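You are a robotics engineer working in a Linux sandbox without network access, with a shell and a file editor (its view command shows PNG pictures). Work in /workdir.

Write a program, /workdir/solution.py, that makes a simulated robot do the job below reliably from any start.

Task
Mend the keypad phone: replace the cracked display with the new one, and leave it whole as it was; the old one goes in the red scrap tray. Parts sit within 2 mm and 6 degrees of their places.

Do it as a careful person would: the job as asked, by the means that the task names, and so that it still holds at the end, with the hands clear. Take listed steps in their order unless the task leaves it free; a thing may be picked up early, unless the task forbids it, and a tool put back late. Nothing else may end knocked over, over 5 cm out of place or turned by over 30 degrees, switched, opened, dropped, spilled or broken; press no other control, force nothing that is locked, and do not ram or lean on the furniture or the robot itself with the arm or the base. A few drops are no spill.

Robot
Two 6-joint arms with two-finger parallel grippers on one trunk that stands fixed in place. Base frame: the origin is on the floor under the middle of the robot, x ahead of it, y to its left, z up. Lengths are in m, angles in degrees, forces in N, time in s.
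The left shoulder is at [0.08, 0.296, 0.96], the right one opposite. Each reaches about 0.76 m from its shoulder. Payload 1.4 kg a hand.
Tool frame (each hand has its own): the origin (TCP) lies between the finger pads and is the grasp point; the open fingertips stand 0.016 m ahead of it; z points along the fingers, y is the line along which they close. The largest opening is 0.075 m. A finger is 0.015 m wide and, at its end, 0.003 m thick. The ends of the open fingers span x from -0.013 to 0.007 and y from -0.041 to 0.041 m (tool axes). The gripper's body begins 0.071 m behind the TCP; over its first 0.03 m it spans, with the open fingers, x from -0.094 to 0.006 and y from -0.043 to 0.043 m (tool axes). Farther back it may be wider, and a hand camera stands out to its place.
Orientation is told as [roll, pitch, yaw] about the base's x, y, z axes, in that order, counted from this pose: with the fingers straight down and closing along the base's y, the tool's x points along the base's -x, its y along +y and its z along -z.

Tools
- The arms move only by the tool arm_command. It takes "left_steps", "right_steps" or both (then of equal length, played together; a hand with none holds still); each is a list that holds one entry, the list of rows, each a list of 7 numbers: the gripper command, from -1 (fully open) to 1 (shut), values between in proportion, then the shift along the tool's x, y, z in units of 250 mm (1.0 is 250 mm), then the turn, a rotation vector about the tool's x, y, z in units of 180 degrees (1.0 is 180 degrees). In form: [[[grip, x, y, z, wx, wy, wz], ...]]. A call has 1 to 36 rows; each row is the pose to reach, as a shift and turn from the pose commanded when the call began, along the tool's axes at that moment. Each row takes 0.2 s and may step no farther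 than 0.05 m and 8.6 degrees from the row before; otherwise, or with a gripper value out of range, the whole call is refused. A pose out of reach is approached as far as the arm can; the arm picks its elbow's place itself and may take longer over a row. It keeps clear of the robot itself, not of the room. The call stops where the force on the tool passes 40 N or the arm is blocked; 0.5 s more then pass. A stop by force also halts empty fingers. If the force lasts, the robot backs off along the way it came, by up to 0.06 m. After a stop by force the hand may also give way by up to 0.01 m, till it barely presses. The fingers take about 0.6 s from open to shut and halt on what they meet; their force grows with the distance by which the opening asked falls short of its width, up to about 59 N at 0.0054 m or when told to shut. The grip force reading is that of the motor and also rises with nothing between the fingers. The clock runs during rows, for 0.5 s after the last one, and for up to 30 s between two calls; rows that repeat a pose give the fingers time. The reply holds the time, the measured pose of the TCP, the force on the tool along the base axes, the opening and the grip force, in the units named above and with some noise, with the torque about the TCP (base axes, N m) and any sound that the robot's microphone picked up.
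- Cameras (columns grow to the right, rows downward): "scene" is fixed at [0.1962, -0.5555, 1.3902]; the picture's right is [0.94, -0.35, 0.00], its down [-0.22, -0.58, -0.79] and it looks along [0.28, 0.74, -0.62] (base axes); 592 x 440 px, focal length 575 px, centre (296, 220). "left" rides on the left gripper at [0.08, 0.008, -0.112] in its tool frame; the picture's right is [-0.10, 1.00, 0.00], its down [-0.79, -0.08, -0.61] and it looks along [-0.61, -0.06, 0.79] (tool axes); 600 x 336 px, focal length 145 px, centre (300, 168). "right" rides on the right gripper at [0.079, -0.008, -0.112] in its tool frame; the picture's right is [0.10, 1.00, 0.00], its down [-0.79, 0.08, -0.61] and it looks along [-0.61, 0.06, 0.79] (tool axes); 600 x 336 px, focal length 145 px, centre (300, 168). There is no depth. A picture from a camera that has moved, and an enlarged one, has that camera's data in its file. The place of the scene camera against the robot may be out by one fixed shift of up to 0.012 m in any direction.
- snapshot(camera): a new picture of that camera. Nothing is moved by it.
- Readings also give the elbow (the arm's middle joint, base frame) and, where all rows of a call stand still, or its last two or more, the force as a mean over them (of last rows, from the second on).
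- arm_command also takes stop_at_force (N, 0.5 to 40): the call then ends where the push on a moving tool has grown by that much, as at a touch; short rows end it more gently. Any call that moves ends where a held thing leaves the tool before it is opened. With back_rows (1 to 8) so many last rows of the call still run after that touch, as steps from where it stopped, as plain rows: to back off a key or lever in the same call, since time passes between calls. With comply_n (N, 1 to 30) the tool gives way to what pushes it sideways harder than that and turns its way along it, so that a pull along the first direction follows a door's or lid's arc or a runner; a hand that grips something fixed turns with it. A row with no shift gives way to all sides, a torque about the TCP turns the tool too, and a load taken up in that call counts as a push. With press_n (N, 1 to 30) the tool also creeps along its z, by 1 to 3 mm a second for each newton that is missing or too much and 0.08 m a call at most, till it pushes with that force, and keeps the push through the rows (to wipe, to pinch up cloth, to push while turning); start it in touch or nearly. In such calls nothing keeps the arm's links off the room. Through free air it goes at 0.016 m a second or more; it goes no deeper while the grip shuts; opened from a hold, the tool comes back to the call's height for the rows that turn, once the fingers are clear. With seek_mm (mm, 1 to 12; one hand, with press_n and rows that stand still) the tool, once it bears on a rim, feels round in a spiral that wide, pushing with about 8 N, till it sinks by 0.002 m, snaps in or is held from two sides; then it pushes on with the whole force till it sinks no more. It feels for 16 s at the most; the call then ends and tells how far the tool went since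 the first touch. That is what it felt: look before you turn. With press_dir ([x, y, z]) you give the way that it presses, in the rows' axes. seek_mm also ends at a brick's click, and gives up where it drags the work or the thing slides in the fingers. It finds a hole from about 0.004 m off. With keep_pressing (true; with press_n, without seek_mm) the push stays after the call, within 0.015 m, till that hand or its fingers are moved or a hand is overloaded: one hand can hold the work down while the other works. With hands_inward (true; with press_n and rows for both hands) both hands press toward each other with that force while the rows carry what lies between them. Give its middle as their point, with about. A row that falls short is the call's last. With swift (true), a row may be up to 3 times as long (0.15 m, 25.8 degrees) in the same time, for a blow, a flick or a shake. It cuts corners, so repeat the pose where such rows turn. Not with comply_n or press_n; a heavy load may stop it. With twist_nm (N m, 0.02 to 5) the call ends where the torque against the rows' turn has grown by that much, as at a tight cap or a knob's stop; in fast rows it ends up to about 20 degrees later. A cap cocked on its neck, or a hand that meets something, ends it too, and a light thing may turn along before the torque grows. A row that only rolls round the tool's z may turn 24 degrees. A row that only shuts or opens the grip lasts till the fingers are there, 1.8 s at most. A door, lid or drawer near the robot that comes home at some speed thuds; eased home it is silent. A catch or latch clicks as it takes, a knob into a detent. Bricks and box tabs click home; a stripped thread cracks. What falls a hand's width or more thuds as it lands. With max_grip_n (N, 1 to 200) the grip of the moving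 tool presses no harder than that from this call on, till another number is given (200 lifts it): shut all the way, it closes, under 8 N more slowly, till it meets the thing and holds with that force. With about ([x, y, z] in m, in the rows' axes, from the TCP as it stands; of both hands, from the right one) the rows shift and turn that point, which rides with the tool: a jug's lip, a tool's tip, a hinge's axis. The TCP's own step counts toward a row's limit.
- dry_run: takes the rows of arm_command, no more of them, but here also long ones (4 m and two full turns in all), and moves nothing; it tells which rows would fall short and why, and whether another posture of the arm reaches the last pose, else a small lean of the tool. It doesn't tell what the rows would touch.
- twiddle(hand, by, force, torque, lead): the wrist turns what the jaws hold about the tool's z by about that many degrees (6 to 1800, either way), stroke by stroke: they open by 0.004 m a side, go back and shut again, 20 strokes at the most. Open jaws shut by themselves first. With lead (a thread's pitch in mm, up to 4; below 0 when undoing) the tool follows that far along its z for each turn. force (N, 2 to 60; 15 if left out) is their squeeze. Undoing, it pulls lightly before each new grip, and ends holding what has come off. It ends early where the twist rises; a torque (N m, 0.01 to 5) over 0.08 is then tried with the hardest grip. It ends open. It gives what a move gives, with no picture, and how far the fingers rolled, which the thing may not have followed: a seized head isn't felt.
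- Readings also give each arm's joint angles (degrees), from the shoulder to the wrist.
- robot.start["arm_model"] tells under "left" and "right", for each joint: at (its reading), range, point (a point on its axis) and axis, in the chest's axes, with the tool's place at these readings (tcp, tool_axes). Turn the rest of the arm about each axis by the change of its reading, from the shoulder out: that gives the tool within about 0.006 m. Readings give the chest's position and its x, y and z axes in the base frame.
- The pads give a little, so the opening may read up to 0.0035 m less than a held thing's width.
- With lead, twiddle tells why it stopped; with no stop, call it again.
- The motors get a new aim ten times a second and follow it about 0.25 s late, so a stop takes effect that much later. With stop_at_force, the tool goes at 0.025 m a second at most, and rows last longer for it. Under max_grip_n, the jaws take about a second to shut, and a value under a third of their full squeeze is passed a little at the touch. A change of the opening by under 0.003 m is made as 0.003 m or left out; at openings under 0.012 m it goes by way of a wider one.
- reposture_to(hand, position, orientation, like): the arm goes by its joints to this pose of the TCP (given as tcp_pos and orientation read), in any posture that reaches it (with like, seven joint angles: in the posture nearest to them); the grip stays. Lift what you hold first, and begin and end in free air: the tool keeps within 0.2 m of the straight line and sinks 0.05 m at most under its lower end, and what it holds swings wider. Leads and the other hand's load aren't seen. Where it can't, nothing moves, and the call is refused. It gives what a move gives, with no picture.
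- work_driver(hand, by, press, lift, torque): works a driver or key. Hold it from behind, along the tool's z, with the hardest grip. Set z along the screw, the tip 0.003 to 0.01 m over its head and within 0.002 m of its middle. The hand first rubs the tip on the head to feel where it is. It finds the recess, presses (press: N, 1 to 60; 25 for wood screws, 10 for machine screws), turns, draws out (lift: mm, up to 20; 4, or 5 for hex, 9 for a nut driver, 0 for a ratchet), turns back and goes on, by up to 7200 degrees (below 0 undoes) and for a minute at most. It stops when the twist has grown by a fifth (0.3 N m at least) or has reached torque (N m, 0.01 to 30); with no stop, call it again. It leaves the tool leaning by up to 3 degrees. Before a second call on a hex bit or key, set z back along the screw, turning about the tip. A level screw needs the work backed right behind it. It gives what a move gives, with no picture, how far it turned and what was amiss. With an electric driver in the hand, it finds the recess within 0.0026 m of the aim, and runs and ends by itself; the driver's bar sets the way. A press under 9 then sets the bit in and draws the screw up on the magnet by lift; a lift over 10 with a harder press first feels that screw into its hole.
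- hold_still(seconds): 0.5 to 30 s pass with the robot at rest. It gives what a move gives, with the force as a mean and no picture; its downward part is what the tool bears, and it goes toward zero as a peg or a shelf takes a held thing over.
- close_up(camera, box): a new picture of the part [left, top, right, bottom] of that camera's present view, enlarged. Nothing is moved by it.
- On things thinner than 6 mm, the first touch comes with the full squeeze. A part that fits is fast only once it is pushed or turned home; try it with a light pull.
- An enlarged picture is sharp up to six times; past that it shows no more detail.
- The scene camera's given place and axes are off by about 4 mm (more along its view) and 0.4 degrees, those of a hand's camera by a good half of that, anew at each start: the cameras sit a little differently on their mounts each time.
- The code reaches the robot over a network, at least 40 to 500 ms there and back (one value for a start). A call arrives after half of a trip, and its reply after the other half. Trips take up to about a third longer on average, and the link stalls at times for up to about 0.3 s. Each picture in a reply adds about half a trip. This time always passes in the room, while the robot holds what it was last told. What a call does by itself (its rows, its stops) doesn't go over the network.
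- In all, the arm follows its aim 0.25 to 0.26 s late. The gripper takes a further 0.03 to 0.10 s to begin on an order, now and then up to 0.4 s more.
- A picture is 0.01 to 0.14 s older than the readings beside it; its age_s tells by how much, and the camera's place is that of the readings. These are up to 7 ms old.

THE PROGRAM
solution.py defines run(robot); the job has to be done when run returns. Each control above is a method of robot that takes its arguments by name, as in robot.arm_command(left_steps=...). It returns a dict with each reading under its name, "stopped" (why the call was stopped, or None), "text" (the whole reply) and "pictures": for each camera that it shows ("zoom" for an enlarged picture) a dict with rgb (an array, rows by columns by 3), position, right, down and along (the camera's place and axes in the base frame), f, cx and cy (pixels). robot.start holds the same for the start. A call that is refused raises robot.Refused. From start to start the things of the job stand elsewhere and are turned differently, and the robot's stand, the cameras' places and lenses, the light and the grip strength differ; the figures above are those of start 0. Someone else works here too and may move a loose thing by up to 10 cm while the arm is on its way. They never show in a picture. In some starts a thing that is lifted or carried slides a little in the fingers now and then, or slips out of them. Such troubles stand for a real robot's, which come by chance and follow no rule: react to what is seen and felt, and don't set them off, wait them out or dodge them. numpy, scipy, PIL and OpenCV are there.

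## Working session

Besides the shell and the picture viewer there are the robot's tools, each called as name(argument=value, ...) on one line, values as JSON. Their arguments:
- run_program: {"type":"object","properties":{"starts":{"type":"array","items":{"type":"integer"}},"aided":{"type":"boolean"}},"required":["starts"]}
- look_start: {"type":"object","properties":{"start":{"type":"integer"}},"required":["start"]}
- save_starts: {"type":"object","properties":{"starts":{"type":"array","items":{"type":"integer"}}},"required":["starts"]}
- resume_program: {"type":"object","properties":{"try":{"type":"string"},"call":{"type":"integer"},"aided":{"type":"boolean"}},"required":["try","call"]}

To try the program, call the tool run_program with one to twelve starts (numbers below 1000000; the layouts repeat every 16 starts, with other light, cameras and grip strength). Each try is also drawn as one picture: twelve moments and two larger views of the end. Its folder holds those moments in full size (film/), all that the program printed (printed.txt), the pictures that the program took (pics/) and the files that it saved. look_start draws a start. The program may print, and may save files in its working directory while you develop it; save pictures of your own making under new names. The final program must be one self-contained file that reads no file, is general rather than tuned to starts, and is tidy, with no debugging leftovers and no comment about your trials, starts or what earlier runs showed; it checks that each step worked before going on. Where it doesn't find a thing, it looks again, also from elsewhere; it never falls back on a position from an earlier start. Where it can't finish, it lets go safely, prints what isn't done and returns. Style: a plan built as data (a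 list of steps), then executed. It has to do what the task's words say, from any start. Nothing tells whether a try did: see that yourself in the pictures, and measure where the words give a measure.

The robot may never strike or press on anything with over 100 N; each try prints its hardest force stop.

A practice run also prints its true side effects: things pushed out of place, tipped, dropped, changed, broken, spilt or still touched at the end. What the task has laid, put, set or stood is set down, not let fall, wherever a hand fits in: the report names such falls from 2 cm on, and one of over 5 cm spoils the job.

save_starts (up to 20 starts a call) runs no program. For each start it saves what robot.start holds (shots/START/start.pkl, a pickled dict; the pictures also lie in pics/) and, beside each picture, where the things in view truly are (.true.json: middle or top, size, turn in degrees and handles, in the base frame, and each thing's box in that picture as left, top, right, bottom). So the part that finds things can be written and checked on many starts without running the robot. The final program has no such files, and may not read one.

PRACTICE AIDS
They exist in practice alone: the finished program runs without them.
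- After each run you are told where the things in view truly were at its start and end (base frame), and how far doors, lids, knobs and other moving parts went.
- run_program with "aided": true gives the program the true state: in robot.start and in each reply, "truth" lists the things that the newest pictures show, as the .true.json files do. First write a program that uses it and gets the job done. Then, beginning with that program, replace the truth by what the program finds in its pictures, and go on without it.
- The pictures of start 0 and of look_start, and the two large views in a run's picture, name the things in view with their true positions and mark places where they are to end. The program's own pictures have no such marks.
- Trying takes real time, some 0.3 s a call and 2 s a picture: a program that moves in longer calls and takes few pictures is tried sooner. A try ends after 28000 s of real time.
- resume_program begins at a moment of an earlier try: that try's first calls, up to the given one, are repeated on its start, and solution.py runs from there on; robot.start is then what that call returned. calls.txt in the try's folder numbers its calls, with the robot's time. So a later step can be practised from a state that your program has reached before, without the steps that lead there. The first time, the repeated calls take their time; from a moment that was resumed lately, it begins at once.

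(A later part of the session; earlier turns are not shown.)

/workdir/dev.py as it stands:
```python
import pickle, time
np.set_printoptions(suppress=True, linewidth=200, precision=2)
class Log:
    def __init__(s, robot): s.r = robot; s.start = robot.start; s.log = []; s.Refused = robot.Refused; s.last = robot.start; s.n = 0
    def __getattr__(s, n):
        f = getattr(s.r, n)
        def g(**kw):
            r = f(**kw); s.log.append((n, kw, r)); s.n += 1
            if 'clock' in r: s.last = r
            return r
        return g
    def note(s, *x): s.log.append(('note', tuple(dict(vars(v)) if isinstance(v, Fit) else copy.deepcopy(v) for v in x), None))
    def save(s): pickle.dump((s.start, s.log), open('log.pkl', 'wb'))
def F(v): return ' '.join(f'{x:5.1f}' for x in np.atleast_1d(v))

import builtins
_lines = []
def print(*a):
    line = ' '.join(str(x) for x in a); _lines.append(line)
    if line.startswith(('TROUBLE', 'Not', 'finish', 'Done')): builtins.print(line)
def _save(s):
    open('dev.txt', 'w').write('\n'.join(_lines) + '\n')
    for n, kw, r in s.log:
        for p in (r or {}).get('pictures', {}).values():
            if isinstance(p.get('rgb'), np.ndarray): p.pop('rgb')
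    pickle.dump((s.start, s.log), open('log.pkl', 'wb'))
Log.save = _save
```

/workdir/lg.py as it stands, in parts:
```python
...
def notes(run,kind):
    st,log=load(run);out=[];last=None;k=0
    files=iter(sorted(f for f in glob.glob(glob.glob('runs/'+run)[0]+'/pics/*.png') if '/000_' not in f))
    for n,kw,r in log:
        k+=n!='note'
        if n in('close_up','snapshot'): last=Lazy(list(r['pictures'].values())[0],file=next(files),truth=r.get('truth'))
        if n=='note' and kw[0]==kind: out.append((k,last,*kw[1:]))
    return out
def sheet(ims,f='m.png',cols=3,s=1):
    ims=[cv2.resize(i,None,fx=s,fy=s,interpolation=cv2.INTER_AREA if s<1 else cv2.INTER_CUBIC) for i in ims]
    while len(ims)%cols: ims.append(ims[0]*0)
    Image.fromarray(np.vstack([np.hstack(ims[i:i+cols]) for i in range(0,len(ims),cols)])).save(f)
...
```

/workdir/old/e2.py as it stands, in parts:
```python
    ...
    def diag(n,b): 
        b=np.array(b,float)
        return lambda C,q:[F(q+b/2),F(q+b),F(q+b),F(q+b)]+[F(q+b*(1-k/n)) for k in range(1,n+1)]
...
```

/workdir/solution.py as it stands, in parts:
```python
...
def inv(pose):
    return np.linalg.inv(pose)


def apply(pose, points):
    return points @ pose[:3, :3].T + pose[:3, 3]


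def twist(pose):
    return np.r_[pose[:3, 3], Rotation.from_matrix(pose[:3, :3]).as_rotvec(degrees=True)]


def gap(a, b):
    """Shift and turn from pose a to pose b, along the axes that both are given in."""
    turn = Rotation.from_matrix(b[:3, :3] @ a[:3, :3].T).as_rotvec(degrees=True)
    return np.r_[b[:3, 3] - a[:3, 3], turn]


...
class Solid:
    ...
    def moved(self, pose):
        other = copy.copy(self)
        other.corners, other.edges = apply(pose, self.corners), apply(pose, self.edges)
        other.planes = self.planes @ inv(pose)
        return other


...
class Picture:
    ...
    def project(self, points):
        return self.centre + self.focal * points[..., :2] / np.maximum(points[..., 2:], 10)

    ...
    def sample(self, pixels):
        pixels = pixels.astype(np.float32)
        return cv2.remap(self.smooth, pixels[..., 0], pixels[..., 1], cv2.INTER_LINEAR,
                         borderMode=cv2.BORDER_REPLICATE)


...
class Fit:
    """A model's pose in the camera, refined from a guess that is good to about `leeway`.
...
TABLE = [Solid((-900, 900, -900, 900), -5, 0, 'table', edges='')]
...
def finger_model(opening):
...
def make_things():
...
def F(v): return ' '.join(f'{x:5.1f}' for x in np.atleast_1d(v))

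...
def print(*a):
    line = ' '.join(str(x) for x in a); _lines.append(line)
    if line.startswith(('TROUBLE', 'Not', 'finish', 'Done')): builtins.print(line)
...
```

View /workdir/m.png

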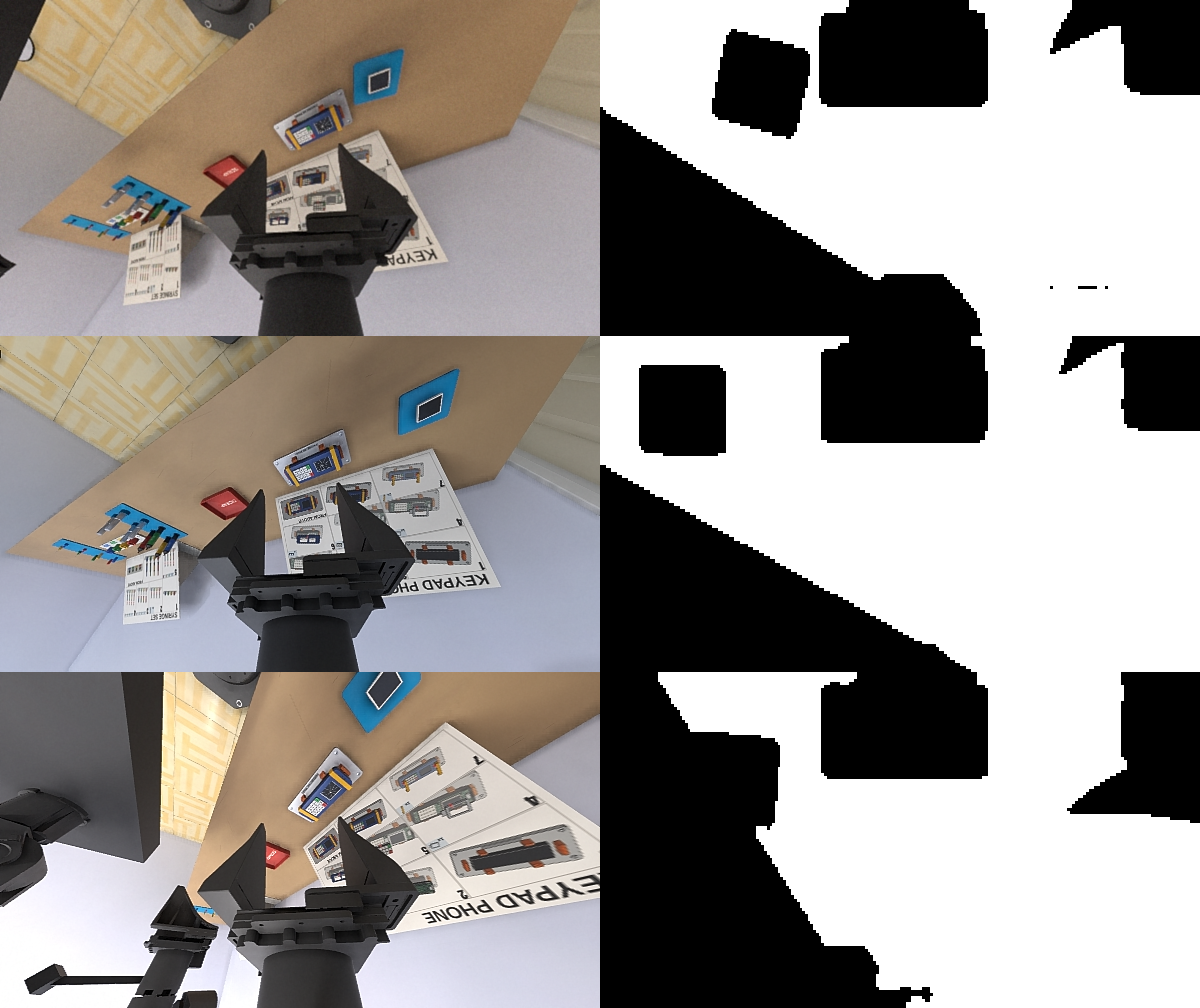

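```bash
cd /workdir && sed -n '/^scrap/,$p' runs/028_start37/dev.txt | grep -v sighting | cut -c1-140 | awk '/hover/{h++; if(h%1==0)print; next}{print}' | head -150
```

```text
scrap cracked display 184 288.7 23
  carry cracked display right  15.7  -0.0 179.3  15.3
     at  -1.6   3.0   4.3   0.4   0.4  -0.0 0.89
     at  -0.8   0.6   1.0  -0.0   0.0  -0.0 0.89
     at  -1.1   0.9   1.3   0.1   0.1  -0.0 0.89
     at  -0.6   0.5  -0.7  -0.0   0.1  -0.1 0.88
TROUBLE 203 the fingers missed the cracked display
scrap cracked display 203 318.0 25
  carry cracked display right  15.7  -0.0 179.3  15.3
     at  -1.0   1.0   2.9   0.4   0.3  -0.0 0.89
     at  -0.8   0.7   2.5   0.1   0.1   0.0 0.89
     at   0.5  -0.7  -0.8  -0.1  -0.1   0.0 0.85
TROUBLE 220 the fingers missed the cracked display
scrap cracked display 220 343.2 26
  carry cracked display right  15.7  -0.0 179.3  15.3
     at  -0.2   0.4   2.0   0.1   0.0  -0.0 0.87
     at  -1.0   1.5   1.2   0.2   0.1  -0.0 0.89
     at  -0.3   0.6   0.6   0.0   0.0  -0.0 0.87
   grip  32.1  -0.2   0.5   1.3  -0.0  -0.0  -0.0
   pull  -1.5 11 
   held   0.4  -0.0   1.6  -0.1   0.2  -0.0 0.82
   held   0.2   0.0   0.1  -0.2  -0.3   0.0 0.83
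   down 0  -0.2   1.1  -0.3   0.2  -0.0   0.1  -1.3   0.4   5.6
put_on new display 252 390.3 29
  carry new display left   0.0 -10.0   0.0  18.1
     at   0.0   0.7  -1.1  -0.2  -0.1  -0.2 1.0
     at   0.0   0.9  -0.9  -0.2  -0.1  -0.3 1.0
     at  -0.0   0.5   0.5   0.1  -0.2  -0.3 1.0
   grip  32.1   0.2   1.3   0.8   0.1  -0.2  -0.4
   pull  -1.4 11 
   held   0.2   0.0   0.0   0.0   0.4  -0.1 0.99
     hover  -1.5  -0.9   1.4  -0.2   0.3  -0.1 0.79 0.9
     hover  -0.7  -0.2   3.5  -0.1   0.1  -0.1 0.8 0.97
   pressed   1.3   1.6   2.5   0.4  -0.1  -0.2  slip  -0.0   0.0  -0.0  -0.0   0.1  -0.0   3.4
     hover  -0.2  -0.2   2.8   0.0   0.1  -0.0 0.81 0.99
   pressed   0.4   0.6   1.2   0.2   0.1  -0.0  slip   0.2  -0.0  -0.2   0.0   0.1  -0.0   3.4
   on phone   0.2   1.3   0.8   1.3   0.3  -1.1 0.93
TROUBLE 296 the new display did not go home
put_on new display 296 460.7 32
  carry new display left   0.0 -15.0   0.0  17.7
   on phone   0.1   1.3   0.8   1.6   0.2  -1.0 0.75
   on phone   0.3   1.3   0.7   1.8   0.2  -0.9 0.95
   on phone  -0.0   1.3   0.8   1.8   0.2  -0.9 0.96
     at  -1.2  -1.5   0.5  -0.1   0.1   0.2 0.8
   grip  33.2  -1.3  -2.1  -0.5  -0.1   0.0   0.4
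   pull  -0.7 6 
   held  -0.2   0.1  -0.1   0.0   0.3   0.3 0.61
     hover  -1.8   0.7   4.3   0.3   0.2   0.0 0.81 0.73
     hover  -0.6   1.1   4.7   0.3  -0.1   0.2 0.8 0.73
     hover  -0.2   1.7   5.6   0.4  -0.1   0.1 0.8 0.81
     hover  -0.4   1.1   4.2   0.3  -0.1   0.1 0.8 0.76
     hover  -0.3   1.1   4.1   0.4  -0.1   0.0 0.81 0.77
   pressed  -0.6  -0.2   1.9   0.1   0.1  -0.0  slip   0.1  -0.0  -0.1   0.1   0.0  -0.0   3.5
     hover  -0.3  -0.3   4.9   0.2   0.2   0.0 0.81 0.77
   pressed   0.2   0.7   1.4   0.4  -0.1  -0.0  slip   0.1   0.0   0.0   0.1  -0.3  -0.0   3.5
     hover  -1.7  -1.3   2.0  -0.3   0.6   0.1 0.79 0.84
     hover   0.4   0.6   2.2   0.2  -0.1   0.1 0.79 0.87
   pressed   0.9   0.7   1.6   1.2  -1.3   0.1  slip   0.1  -0.0  -0.1   0.1   0.1  -0.0  22.5
     hover  -0.5  -0.6   3.5  -0.2  -0.1   0.0 0.77 0.87
   pressed  -0.7  -0.9   1.9  -0.2  -0.1   0.0  slip  -0.1   0.0   0.1   0.1  -0.1  -0.0   3.5
     hover   0.1  -0.6   5.2   0.0  -0.0  -0.0 0.79 0.9
   pressed   0.9   0.1   1.7   0.5  -0.6   0.6  slip   0.2  -0.0  -0.1   0.1  -0.1  -0.1  22.9
   on phone   0.8   0.5   1.4  -0.1  -1.4   2.0 0.97
TROUBLE 363 the new display did not go home
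put_on new display 363 582.6 37
  carry new display left   0.0 -15.0   0.0  17.7
   on phone   0.8   0.5   1.3  -0.2  -1.6   2.2 0.95
   on phone   1.0   0.5   0.9  -0.3  -1.6   2.2 1.0
   on phone   1.0   0.4   0.9  -0.3  -1.6   2.2 1.0
     at  -1.0  -1.4  -0.1  -0.3   0.3  -0.0 0.82
   grip  32.1  -0.7  -0.8   0.4  -0.2   0.2  -0.1
   pull  -2.0 16 
   held   0.1   0.1   0.0   0.2   0.1  -0.6 0.89
     hover  -0.7  -0.6   4.1   0.0   0.7   0.1 0.81 0.95
   pressed  -0.3   0.3   0.5   0.2   0.3   0.2  slip   0.1   0.0  -0.0  -0.0  -0.3  -0.0   3.5
   on phone  -0.2   0.3   0.4  -0.0   0.3   0.1 0.95
put_on retainer 390 620.3 39
  carry retainer left   0.0 -10.0   0.0  15.0
     at  -0.7  -2.0  -0.8  -0.5   0.2   0.1 1.0
     at   0.3  -0.6   0.6  -0.3   0.1   0.0 1.0
   grip  38.4   0.9   0.4   1.0  -0.2  -0.0   0.2
   pull  -1.3 16 
   held   0.8   0.1   0.1   0.1   0.1  -0.1 0.96
     hover  -0.2  -0.7   6.4  -0.1   0.2  -0.3 0.78 0.82
    held not seen 0.43
   pressed  -1.6   0.1   2.6  -0.0   0.5  -0.2  slip   0.0   0.0   0.0   0.0  -0.0  -0.0   3.5
     hover   0.2   1.0  11.0   0.2   0.0  -0.2 0.74 0.82
     hover  -0.3   0.4   7.2  -0.0   0.2  -0.2 0.74 0.75
    held not seen 0.44
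   pressed  -1.5  -0.1   2.7  -0.2   0.4  -0.1  slip   0.0   0.0   0.0   0.0  -0.0   0.0   3.5
     hover   0.1   1.1  10.3   0.3   0.1  -0.2 0.76 0.85
     hover   0.4   0.0   7.6   0.1  -0.0  -0.1 0.76 0.79
   pressed  -0.7   0.5   2.1  -0.0   0.6   0.6  slip   0.3   0.0   1.0  -0.0   0.5   0.0  22.7
     hover  -0.8  -0.0   7.6  -0.0   0.1   0.2 0.75 0.76
   pressed  -1.2   0.4   2.8   0.1   0.5   0.2  slip   0.0   0.0   0.1  -0.0   0.3  -0.0   3.5
     hover  -0.4  -0.2   8.1  -0.1  -0.0   0.0 0.76 0.81
    stopped: stopped in row 3 (left hand): it sank and bears again, or is held from two sides; the commanded pose is now th
   pressed  -1.5   0.2   1.6   0.7   0.3   0.1 snap slip   0.2  -0.0   0.4  -0.0   0.3   0.0  14.1
   on phone  -0.4  -0.1   0.5  -0.1  -0.1   0.0 0.86
put_on keypad 453 732.6 45
  carry keypad right   0.0   0.0 180.0   7.3
     at  -1.0   1.0   0.7   0.1   0.1  -0.0 0.81
   grip  32.8  -1.4   1.5   0.8   0.2   0.2  -0.0
   pull  -2.2 16 
   held  -1.6  -0.1  -2.1  -0.0   1.3  -0.1 0.83
     hover  -1.6   0.4   5.5  -0.1   0.7  -0.1 0.91 0.89
     hover  -0.6   0.1   3.8  -0.1   0.3  -0.0 0.89 0.89
   pressed  -1.7   1.1  -0.5   0.0   0.5  -0.0  slip  -0.0  -0.0  -0.0  -0.0   0.0  -0.0   3.6
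     hover   1.1  -2.2   2.6  -0.4  -0.1   0.1 0.88 0.88
     hover  -2.1   1.6   3.6   0.1   0.4   0.0 0.93 0.88
     hover  -1.7   1.1   3.7   0.1   0.4  -0.2 0.93 0.88
     hover   0.4  -0.6   3.6  -0.2  -0.1  -0.0 0.9 0.87
   pressed   0.7  -1.3  -0.2  -0.2  -0.0  -0.1  slip  -0.0  -0.0  -0.0   0.0   0.1   0.0   3.6
     hover   1.1  -1.9   2.2  -0.3  -0.2  -0.0 0.89 0.93
     hover   1.2  -2.0   2.3  -0.3  -0.2   0.0 0.89 0.93
     hover   0.2  -0.6   3.6  -0.2  -0.1   0.1 0.9 0.88
   pressed  -1.1   0.6  -1.7  -0.4   1.1   0.1  slip  -0.1  -0.0   0.3   0.1   1.4  -0.0  23.1
     hover   1.2  -0.4   7.6  -0.3  -0.2  -0.0 0.89 0.88
     hover   0.1   0.7   2.7  -0.0  -0.0  -0.0 0.92 0.86
   pressed  -1.1   2.2   0.9   0.3   0.6  -0.0  slip  -0.0  -0.0  -0.0   0.0   0.3   0.0   3.5
     hover   1.1  -1.7   0.4  -0.6  -0.2   0.1 0.88 0.92
     hover   0.7  -0.8   0.3  -0.3  -0.1   0.1 0.88 0.91
   pressed  -2.1   1.8  -0.2  -0.3   1.8   0.1  slip  -0.1  -0.0   0.9  -0.0   1.7  -0.2  23.3
   on phone  -1.0   1.8   0.7   1.5   2.1   0.4 0.9
TROUBLE 532 the keypad did not go home
put_on keypad 532 882.7 54
  carry keypad right   7.9  -0.0 179.8   6.2
   on phone  -0.9   1.9   1.0   1.9   2.0   0.3 0.9
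   on phone  -0.8   1.9   1.0   1.9   1.7   0.4 0.89
   on phone  -0.6   1.9   1.2   1.9   1.5   0.5 0.87
     at   1.0  -0.6   1.3   0.2   0.3   0.0 0.88
   on phone  -0.6   2.0   1.1   2.0   1.4   0.4 0.86
     at   1.2  -1.2   0.7  -0.2   0.1   0.1 0.86
   grip  32.8   1.4  -1.2   0.7  -0.2  -0.0   0.1
   pull  -1.6 16 
   held  -0.9  -0.2  -2.7  -0.6  -0.5  -0.5 0.8
     hover  -0.6  -1.3   3.8  -0.5   0.3   0.1 0.84 0.85
     hover  -0.3   0.2   3.3  -0.1   0.1   0.1 0.85 0.88
   pressed  -0.7   0.4   1.2   0.1   0.3   0.1  slip   0.0  -0.0   0.1  -0.0   0.0   0.0   3.6
   on phone   0.7   0.3   0.5   0.3  -0.3   0.0 0.91
put_on cover 566 930.3 58
  carry cover right   7.9  -0.0 179.8   9.9
     at  -0.3   0.1   0.5  -0.1  -0.0  -0.1 0.91
   grip  51.2  -0.4   0.1   0.5  -0.1  -0.0  -0.1
   pull  -1.4 16 
   held   0.1  -0.0  -0.2  -0.0  -0.3   0.2 0.81
     hover   0.2  -0.3   3.2   0.1   0.4  -0.1 0.94 0.92
   pressed   0.0   0.2   1.8   0.2   0.2  -0.1  slip   0.0  -0.0   0.1  -0.0  -0.2  -0.0   3.7
     hover  -0.2  -0.4   5.6  -0.2   0.4  -0.1 0.94 0.94
   pressed   0.3   0.4   3.2   0.2  -1.5  -0.1  slip   0.5  -0.0   0.4   0.0  -2.0  -0.0   3.7
```

```bash
cd /workdir && python3 lg.py 028_start37 404 452 | cut -c1-200; grep -A3 -E "^40[89] |^41[0-3] " runs/028_start37/calls.txt | head -8; python3 lg.py 028_start37 196 203;  python3 lg.py 028_start40 168 174
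```

```text
404 arm_ l 2 | [0.3591, 0.1031, 0.7657] [-2.5, -8.4, -88.0] [-0.2, -0.8, -1.0] 0.0384  
405 arm_ l 5 | [0.3609, 0.1028, 0.8102] [-2.1, -8.7, -88.0] [0.8, -1.0, -2.3] 0.0384  
407 arm_ l 12 | [0.4488, 0.013, 0.8113] [-1.7, -9.2, -88.8] [-2.5, 0.9, -0.3] 0.0384  
409 arm_ l 3 | [0.4528, 0.0096, 0.8067] [-0.9, -9.4, -89.0] [-1.4, 1.0, 1.1] 0.0384  
411 arm_ l 7 | [0.4505, 0.0143, 0.7945] [-1.7, -8.8, -88.4] [-1.2, 1.9, -0.2] 0.0384  
413 arm_ l 3 press_n=25 | [0.4511, 0.015, 0.7897] [-1.6, -8.7, -88.3] [0.1, -0.5, 7.0] 0.0384  
414 repo l 0 | [0.4506, 0.0147, 0.7912] [-1.6, -8.6, -88.4] [-1.1, 0.9, -1.0] 0.0384  
416 arm_ l 4 | [0.4497, 0.013, 0.7999] [-1.9, -8.9, -88.5] [-3.9, 2.6, -1.6] 0.0384  
418 arm_ l 4 | [0.4518, 0.0136, 0.799] [-1.5, -9.2, -88.3] [-0.9, -0.3, -0.2] 0.0384  
420 arm_ l 3 | [0.4511, 0.0137, 0.7951] [-1.8, -9.0, -88.3] [-1.0, 1.0, 1.2] 0.0384  
422 arm_ l 3 press_n=25 | [0.4508, 0.0143, 0.7896] [-1.9, -8.8, -88.2] [0.6, -0.5, 6.8] 0.0384  
423 repo l 0 | [0.4503, 0.0145, 0.791] [-1.9, -8.7, -88.3] [-1.2, 1.3, -0.5] 0.0384  
425 arm_ l 4 | [0.4502, 0.0128, 0.8] [-1.7, -8.9, -88.5] [5.6, -3.1, -1.8] 0.0384  
427 arm_ l 4 | [0.4507, 0.0113, 0.7988] [-1.4, -9.2, -88.6] [5.2, -3.2, -0.6] 0.0384  
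429 arm_ l 3 | [0.4507, 0.013, 0.7957] [-1.7, -9.3, -88.2] [1.1, -1.1, 0.5] 0.0384  
431 arm_ l 3 press_n=25 seek_mm=3 | [0.45, 0.0106, 0.7881] [-1.6, -9.6, -87.7] [-0.2, 1.3, 10.2] 0.0384  
432 repo l 0 | [0.4502, 0.0136, 0.79] [-1.7, -9.1, -87.6] [-3.8, 2.8, -0.5] 0.0384  
433 arm_ l 3 press_n=25 | [0.45, 0.0126, 0.7883] [-1.7, -9.1, -87.7] [0.4, 0.6, 5.0] 0.0384  
434 repo l 0 | [0.4506, 0.0138, 0.7894] [-1.7, -9.1, -87.6] [-0.5, 0.2, 1.4] 0.0384  
436 arm_ l 4 | [0.4501, 0.0133, 0.7982] [-1.9, -9.5, -88.0] [3.7, -2.5, -2.2] 0.0384  
438 arm_ l 3 | [0.4504, 0.0138, 0.794] [-1.7, -9.6, -88.0] [1.6, -1.2, 1.1] 0.0384  
440 arm_ l 3 press_n=25 | [0.4504, 0.0143, 0.7882] [-1.6, -9.5, -87.9] [-1.4, 0.7, 6.5] 0.0384  
441 repo l 0 | [0.4506, 0.0142, 0.789] [-1.5, -9.5, -88.0] [-4.0, 2.5, 0.8] 0.0384  
443 arm_ l 4 | [0.4501, 0.0136, 0.7974] [-1.8, -9.8, -88.0] [-0.3, -0.2, -0.8] 0.0384  
445 arm_ l 3 | [0.4494, 0.0122, 0.7944] [-1.6, -9.8, -88.3] [0.7, 0.3, 1.1] 0.0384  
447 arm_ l 3 press_n=25 seek_mm=3 | [0.4494, 0.0135, 0.7875] [-0.8, -9.8, -88.4] [1.2, -0.6, -1.1] 0.0384 snap stopped in row 3 (left hand): it sank and bears again, or is held from two sides
448 repo l 0 | [0.4498, 0.0137, 0.7877] [-0.7, -9.8, -88.4] [-2.8, 2.9, -1.7] 0.0384  
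450 arm_ l 1 | [0.4498, 0.0137, 0.7876] [-0.7, -9.8, -88.4] [-3.0, 2.1, -2.0] 0.0384  
451 arm_ l 4 | [0.4499, 0.0136, 0.7876] [-0.7, -9.8, -88.4] [-2.9, 2.0, -0.7] 0.0574  
452 arm_ l 7 | [0.45, 0.0143, 0.8105] [-0.9, -9.8, -88.3] [0.9, 1.0, -1.5] 0.0574  
408 649.3 s close_up
409 651.3 s arm_command
410 651.7 s close_up
411 654.4 s arm_command
412 654.9 s close_up
413 656.8 s arm_command
414 657.9 s reposture_to
415 658.3 s close_up
196 arm_ r 3 | [0.4469, 0.0117, 0.792] [0.6, -11.8, 85.8] [0.2, -0.1, -0.3] 0.0522  
197 arm_ r 1 | [0.4468, 0.0123, 0.7917] [0.6, -11.8, 85.9] [0.9, 0.8, -0.1] 0.0522  
199 arm_ r 3 | [0.4479, 0.0109, 0.7911] [0.6, -11.9, 85.7] [3.6, 3.1, -1.0] 0.0522  
200 arm_ r 1 | [0.4471, 0.0105, 0.7895] [0.7, -11.8, 85.7] [0.3, 1.3, -0.6] 0.0522  
202 arm_ r 7 max_grip_n=20 | [0.4468, 0.0105, 0.7897] [0.8, -11.8, 85.6] [-2.4, -0.1, 0.0] 0.0352  
203 arm_ r 4 | [0.4469, 0.0105, 0.7898] [0.8, -11.8, 85.6] [-1.1, -0.8, -0.6] 0.0512  
169 arm_ l 6 | [0.449, 0.114, 0.7852] [-2.0, 0.2, -86.0] [2.5, -2.0, 2.8] 0.0506  
170 arm_ l 1 | [0.4483, 0.1138, 0.7858] [-2.2, 0.3, -86.1] [-3.4, 1.5, -0.6] 0.0506  
172 arm_ l 7 max_grip_n=20 | [0.4484, 0.112, 0.7852] [-2.1, 0.2, -86.2] [-3.0, 3.1, 0.1] 0.0352  
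173 arm_ l 4 | [0.449, 0.1132, 0.7854] [-2.0, 0.1, -86.1] [-0.1, -1.6, -1.0] 0.0512  
174 repo l 0 | [0.449, 0.1132, 0.7854] [-2.0, 0.1, -86.0] [-0.2, 0.1, -0.5] 0.0512  
```

```bash
cd /workdir && sed -n '/^scrap/,$p' runs/028_start40/dev.txt | grep -v sighting | cut -c1-120 | head -90; sed -n '/^put_on top/,$p' runs/028_start37/dev.txt | grep -v sighting | cut -c1-120 | head -32
```

```text
scrap cracked display 163 198.8 21
  spot cracked display left 140.0 -160.0   9.9
  carry cracked display left   0.0   0.0   0.0   0.0
     at   0.1  -0.5  -0.3  -0.3   0.2   0.1 0.85
TROUBLE 173 the fingers missed the cracked display
scrap cracked display 173 215.0 24
  spot cracked display left 140.0 -160.0   9.9
  carry cracked display left   0.0   0.0   0.0   0.0
     at  -0.2  -0.2   2.0  -0.1   0.1   0.2 0.87
     at  -0.7  -0.8   0.2  -0.2   0.2   0.1 0.87
TROUBLE 187 the fingers missed the cracked display
scrap cracked display 187 233.0 26
  spot cracked display left 140.0 -160.0   9.9
  carry cracked display left   0.0   0.0   0.0   0.0
     at   0.8   0.6   0.8   0.0  -0.1  -0.1 0.85
     at   0.9   1.0   0.9   0.2  -0.1   0.1 0.86
     at   0.8   0.9   0.8   0.1  -0.1   0.1 0.87
   grip  32.0   0.7   0.4   0.5   0.0  -0.1   0.1
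   pull  -1.8 16 
   held  -0.4  -0.1   0.1  -0.0   0.4  -0.1 0.96
   held   0.0  -0.0   0.0  -0.0   0.3  -0.0 1.0
   down 0   0.8  -0.5   0.9   0.0   0.0  -0.1  -2.2   1.2   5.0
  carry cracked display right   0.0   0.0 180.0   3.0
  eye  79.5  -8.5 -108.3 -30.5 -27.6  81.1 0.87
     at   0.5   0.4  -0.2  -0.2  -0.0   0.0 1.0
   grip  32.3  -0.6   1.3  -0.2   0.0   0.2  -0.0
   pull  -2.2 11 
   held  -0.5   0.0   0.2   0.1  -0.4   0.2 1.0
   held   0.1   0.0   0.1   0.0   0.0   0.0 0.99
   down 0   0.4  -1.7   0.1  -0.4  -0.2  -0.1  -1.8   1.1   4.5
put_on new display 247 319.5 31
  carry new display left   0.0   0.0   0.0   3.0
     at  -0.1  -0.7  -0.2  -0.1   0.0   0.2 1.0
   grip  32.3  -0.2  -0.7  -0.2  -0.1   0.0   0.1
   pull  -1.3 11 
   held  -0.2  -0.1   0.1  -0.0   0.3   0.2 1.0
     hover   0.1   0.2   4.5   0.1  -0.3   0.2 0.87 1.0
   pressed   0.1   0.1   1.0  -0.0  -0.2   0.2  slip   0.0  -0.0  -0.0   0.0  -0.0   0.0   2.4
   on phone   0.2   0.1  -0.0  -0.0   0.1   0.3 0.95
put_on retainer 276 362.0 33
  carry retainer left   0.0   0.0   0.0   0.0
     at   0.1  -1.6  -0.9  -0.3   0.0   0.2 1.0
     at   0.3   2.7   1.6   0.4  -0.0   0.2 1.0
     at   0.2  -0.0   0.1   0.0  -0.0   0.0 1.0
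   grip  38.7   0.2   0.2   0.5   0.1  -0.0   0.1
   pull  -1.9 16 
   held  -0.1  -0.0   0.4  -0.1   0.3   0.0 0.99
     hover   0.7   1.1   5.4   0.0  -0.2  -0.0 0.86 1.0
     hover  -0.7  -0.5   5.8  -0.3   0.4  -0.0 0.87 0.87
   pressed   0.8   2.0   2.7   0.5  -0.1  -0.1  slip  -0.1   0.0   0.1  -0.0   0.0  -0.0   2.5
     hover  -0.6   0.1   8.0  -0.0   0.4  -0.1 0.85 0.97
   pressed  -1.0   0.1   2.5  -0.1   0.4  -0.1  slip  -0.0   0.0   0.1  -0.0  -0.1  -0.0   2.4
     hover   0.3   0.8   8.1   0.0   0.1   0.1 0.85 0.94
    stopped: stopped in row 3 (left hand): it sank and bears again, or is held from two sides; the commanded pose is now
   pressed  -1.1   0.1   1.5   0.3   0.4   0.5 snap slip  -0.0  -0.0   0.3  -0.0  -0.6   0.1  15.6
   on phone  -0.8   0.1   1.3  -0.1   0.2   0.4 0.95
put_on keypad 324 423.4 36
  carry keypad left   0.0   0.0   0.0   3.3
     at  -1.6  -0.2  -0.1  -0.1   0.1   0.1 0.85
   grip  32.6  -1.5   0.1   0.0  -0.0   0.0   0.2
   pull  -1.9 16 
   held   1.7  -0.2  -2.1   0.0  -1.4  -0.1 0.81
     hover   0.1   0.0   5.2  -0.2  -0.1  -0.1 0.89 0.83
   pressed   0.6   0.4  -1.1  -0.2  -0.3  -0.1  slip   0.0  -0.0  -0.0   0.0  -0.1  -0.0   2.5
   on phone  -0.1   0.3  -0.1   0.3  -0.4   0.1 0.85
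put_on cover 350 453.6 39
  carry cover left   0.0   0.0   0.0   0.0
     at  -1.4  -0.4   0.0  -0.3   0.2  -0.0 0.92
   grip  51.2  -1.2  -0.2  -0.0  -0.2   0.2  -0.0
   pull  -1.7 16 
   held  -0.1  -0.1  -0.1   0.0  -0.2  -0.0 0.92
     hover   0.3  -0.5   7.6  -0.0  -0.1  -0.1 0.9 0.94
   pressed  -0.4  -0.3   1.5  -0.0   0.1  -0.1  slip  -0.3   0.0   0.1   0.0   0.1  -0.0   2.6
     hover  -0.3  -0.7   5.7  -0.2   0.2  -0.1 0.91 0.95
   pressed  -0.1  -0.1   1.2  -0.2   0.3  -0.0  slip  -0.1  -0.0   0.1   0.0   0.1   0.0   2.7
     hover   0.5   0.5   5.0  -0.2  -0.1   0.1 0.92 0.92
   pressed   0.5   1.9   4.1   1.3  -0.1   0.2  slip   0.0  -0.0   0.1  -0.0  -0.6  -0.0  21.2
     hover  -0.0   0.6   7.0   0.1   0.1   0.2 0.93 0.9
   pressed  -0.4   1.0   4.2   0.1   0.1   0.3  slip  -0.2  -0.0   0.1  -0.0  -0.1  -0.0   2.5
     hover   0.1  -0.1   6.4  -0.1   0.1   0.0 0.93 0.88
    stopped: stopped in row 3 (left hand): it sank and bears again, or is held from two sides; the commanded pose is now
   pressed  -0.3  -0.1   0.2  -0.1   0.3  -0.1 snap slip  -0.2  -0.0   1.1  -0.0  -0.9   0.1  11.2
   on phone   0.2  -0.1  -0.1   0.1   0.2  -0.1 1.0
put_on top guard 406 537.0 46
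  carry top guard left   0.0   0.0   0.0   0.0
     at  -1.0  -0.0   0.7  -0.2   0.0   0.1 0.92
   grip  57.6  -0.8   1.1   1.6   0.0  -0.0   0.1
   pull  -2.1 16 
   held   0.4   0.1  -1.0   0.0   2.3  -0.0 0.83
     hover   0.2   0.5  14.5   0.2  -0.4  -0.0 0.97 0.96
put_on top guard 612 1001.6 65
  carry top guard left   0.0 -10.0   0.0   9.0
     at  -0.2  -0.1   0.4   0.7  -0.1   0.0 0.89
   grip  57.5  -0.1  -0.4   0.0   0.6  -0.1   0.0
   pull  -0.7 16 
   held   0.0   0.1  -0.5  -0.2   1.7   0.3 0.88
     hover   0.1  -0.7  13.8   0.3   0.2   0.2 0.97 0.89
   pressed   0.2   0.2   1.4   0.2  -1.4   0.0  slip  -0.3  -0.0   0.6   0.0  -1.4  -0.0   3.6
     hover  -1.4  -0.5  11.2  -0.0   0.0  -0.0 0.98 0.88
     hover  -1.4  -0.7  10.9  -0.0   0.2  -0.0 0.98 0.88
     hover  -0.6   0.4  11.0  -0.1  -0.2  -0.1 0.98 0.93
   pressed  -0.3   0.7   9.9   0.0  -0.2  -0.1  slip   0.0  -0.0  -0.0   0.0   0.0  -0.0   3.6
     hover  -0.5   0.4  13.9  -0.1  -0.0   0.1 0.97 0.88
   pressed   0.7   3.3  12.3   2.9  -0.4   2.2  slip  -0.1  -0.0   0.1   0.0  -0.0  -0.0  23.4
     hover  -0.4  -0.7  11.8  -0.1  -0.0   0.1 0.97 0.8
   pressed  -0.3   0.3   1.6   0.2  -1.5   0.1  slip  -0.2  -0.0   0.6   0.0  -1.4  -0.0   3.6
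     hover  -0.8  -1.6  13.2  -0.1   0.6  -0.0 0.97 0.91
     hover  -0.2  -0.2  12.9   0.1   0.5  -0.0 0.96 0.87
   pressed   2.0   3.1  12.7   3.0  -0.5   0.4  slip  -0.1  -0.0   0.0   0.0   0.3  -0.0  23.3
   on phone   1.9   3.3  12.6   3.1  -0.6   0.3 0.07
TROUBLE 681 the top guard did not go home
put_on top guard 681 1138.8 74
  carry top guard left   0.0 -10.0   0.0   6.1
   on phone   1.9   3.2  12.7   3.1  -0.6   0.3 0.08
    not seen top guard 0.74 14  -2.1  -1.0   0.3  -0.0   0.1   3.2
    not seen top guard 0.36 27  -9.2   5.2   0.3  -0.1  -0.1  89.9
    not seen top guard 0.04 1  -4.2   8.6   0.0   0.0   0.0  60.0
    not seen top guard 0.0 0   6.7   6.0   0.0  -0.0  -0.0 -90.0
    not seen top guard 0.0 0   0.0  -0.0   0.0  -0.0  -0.0 -75.0
    not seen top guard 0.73 11  -2.6  -2.2   0.0  -0.0  -0.0  -1.7
    not seen top guard 0.21 5  -3.1 -11.4   0.1  -0.0   0.0  -2.4
TROUBLE 704 the top guard was not found
```

```bash
cd /workdir && cat > t8.py <<'E'
from solution import *
from lg import *
T=make_things();t=T['keypad'];ims=[]
for run,pat in(('028_start40','loose keypad'),('028_start40','held keypad'),('028_start35','held keypad'),('028_start45','held keypad')):
    N=[n for n in notes(run,'fit') if n[2]==pat]
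    n=N[-1] if 'loose' in pat else N[2]
    P=Picture(n[1]);x,y=np.meshgrid(np.arange(-27,27,.08),np.arange(-23,23,.08),indexing='ij')
    im=P.sample(P.project(apply(n[3]['pose'],np.dstack([x,y,np.full(x.shape,9.2)])))).astype(np.uint8)
    for yy in(-16.27,-5.57,5.57,16.27): im[::6,int((yy+23)/.08)]=(255,0,255)
    for xx in np.arange(-2.5,3)*8.34: im[int((xx+27)/.08),::6]=(255,0,255)
    ims.append(im)
sheet(ims,'m.png',4,.8)
E
python3 t8.py
```

```text
(no output)
```

View /workdir/m.png

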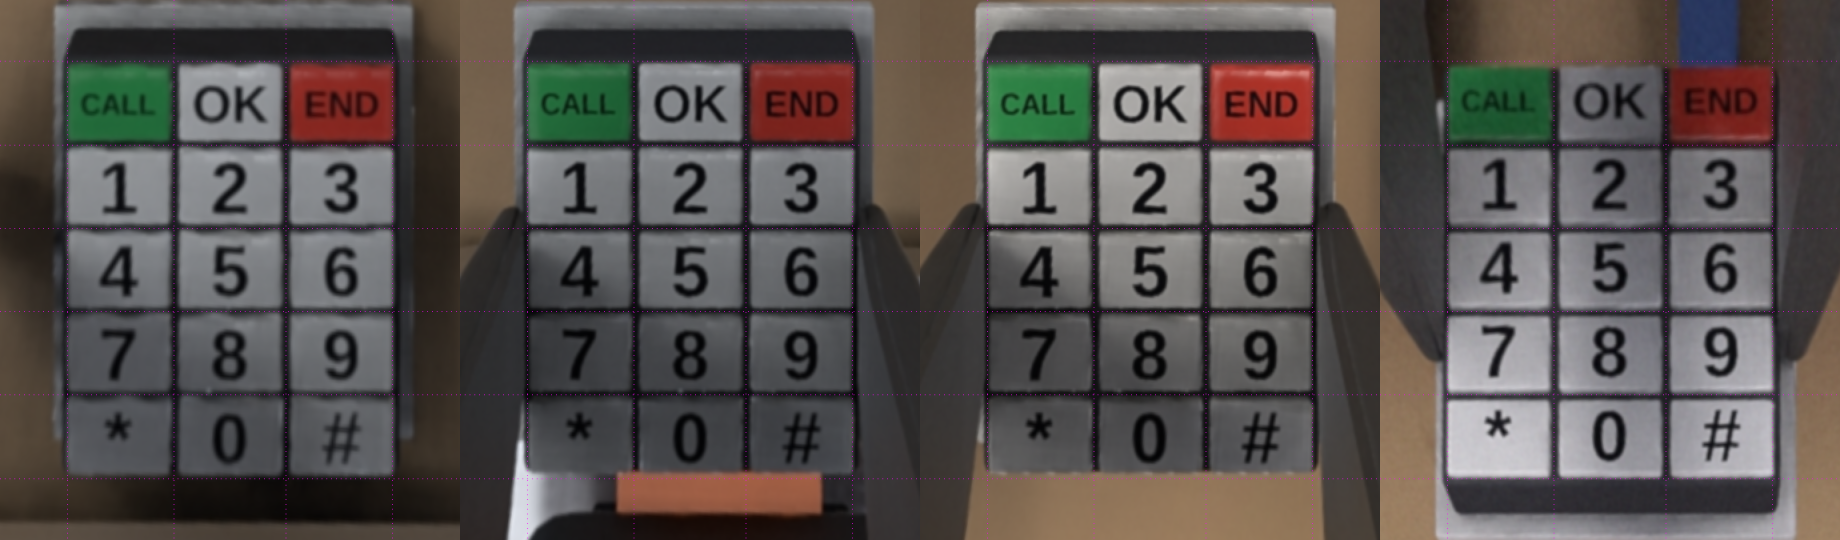

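```bash
cd /workdir && cat > t9.py <<'E'
from solution import *
from lg import *
T=make_things()
def scene(S,*without):
    v=S['view'];sc=[(TABLE,v),(finger_model(S['width']),inv(S['eye']))]
    for n,p in S['poses'].items():
        if p is not None and n not in without: sc.append((T[n].solids,inv(S['eye'])@S['grasp'] if n==S['held'] else v@p))
    return sc
if __name__=='__main__':
  t=T['keypad']
  for run in('028_start40','028_start35','028_start45','028_start37'):
    prev=None
    for n in notes(run,'fit'):
        S=n[5] if len(n)>5 else None
        if n[2]=='held keypad' and prev!='keypad':
            for sy in(1,.98,.97,.96):
                f=Fit(Picture(n[1]),[x.moved(np.diag([1,sy,1,1])) for x in t.solids],n[4],scene(S,'keypad'),(2,2,2,2,2,2))
                print(run,n[0],F(S['width']),sy,F(twist(inv(n[4])@f.pose)),round(f.quality,2),f.count)
        if S and n[2]!='jig' or S and not S['held']: prev=S['held']
E
python3 t9.py; cat > t4.py <<'E'
from t9 import *
order=['top guard','bottom guard','cover','keypad','retainer','cracked display']
R={}
for run in sys.argv[1:]:
  for n in notes(run,'fit'):
    if n[2]!='jig' or n[3]['quality']<.7: continue
    S=n[5]
    if S['held'] or S['poses']['tray'] is None or 'cracked display' not in S['seated']: continue
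    name=[o for o in order if o in S['seated']][0];t=T[name];P=Picture(n[1])
    ref=['jig','body'] if name not in order[:2] else ['jig','body','cover','keypad']
    S['view']=n[3]['pose']
    j=Fit(P,[s.moved(T[r].seat) for r in ref for s in T[r].solids],S['view'],scene(S,*ref),(3,3,3,2,2,2))
    view=S['view']=j.pose
    if inv(view)[2,3]>180: continue
    f=Fit(P,t.solids,view@t.seat,scene(S,name),(2,2,2,2,2,2))
    R.setdefault((name,run[-2:],int(np.sign(inv(view)[0,3]-t.seat[0,3]))),[]).append(np.r_[gap(t.seat,inv(view)@f.pose),f.quality*10,j.quality*10])
for k in sorted(R): print(k,len(R[k]),F(np.median(R[k],0)))
E
python3 t4.py 028_start40 028_start35 028_start45 028_start37
```

```text
(no output)
```

```bash
cd /workdir; ls; ls src runs; wc -l src/*.py dev.py; cat mk.sh
```

```text
all_scene.png
dev.py
fits.py
lg.py
m.png
m2.png
mk.sh
mont.py
old
pics
plot.py
runs
sends.py
shots
shots.py
solution.py
src
start0
t2.py
t3.py
t4.py
t5.py
t6.py
t7.py
t8.py
t9.py
t_search.py
x1.py
runs:
002_start6
003_start0
004_start0
005_start11
005_start2
005_start9
006_start11
007_start3
008_start11
009_start11
009_start3
010_start11
011_start2
012_start2
013_start2
014_start2
015_start2
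016_start2
017_start11
017_start2
018_start2
019_start11
020_start11
021_start2
022_start2
023_start2
024_start16
024_start17
024_start20
024_start21
024_start24
024_start25
024_start27
024_start28
024_start29
024_start31
025_start2
026_start2
027_start2
028_start32
028_start35
028_start37
028_start40
028_start44
028_start45

src:
a_vision.py
b_models.py
c_arm.py
d_job.py
  338 src/a_vision.py
  101 src/b_models.py
  226 src/c_arm.py
  569 src/d_job.py
   27 dev.py
 1261 total
#!/bin/bash
# ./mk.sh [extra.py]  dev build
cat src/a_*.py src/b_*.py src/c_*.py $(ls src/d_*.py 2>/dev/null) dev.py $1 > solution.py && python3 -c "import solution"
```

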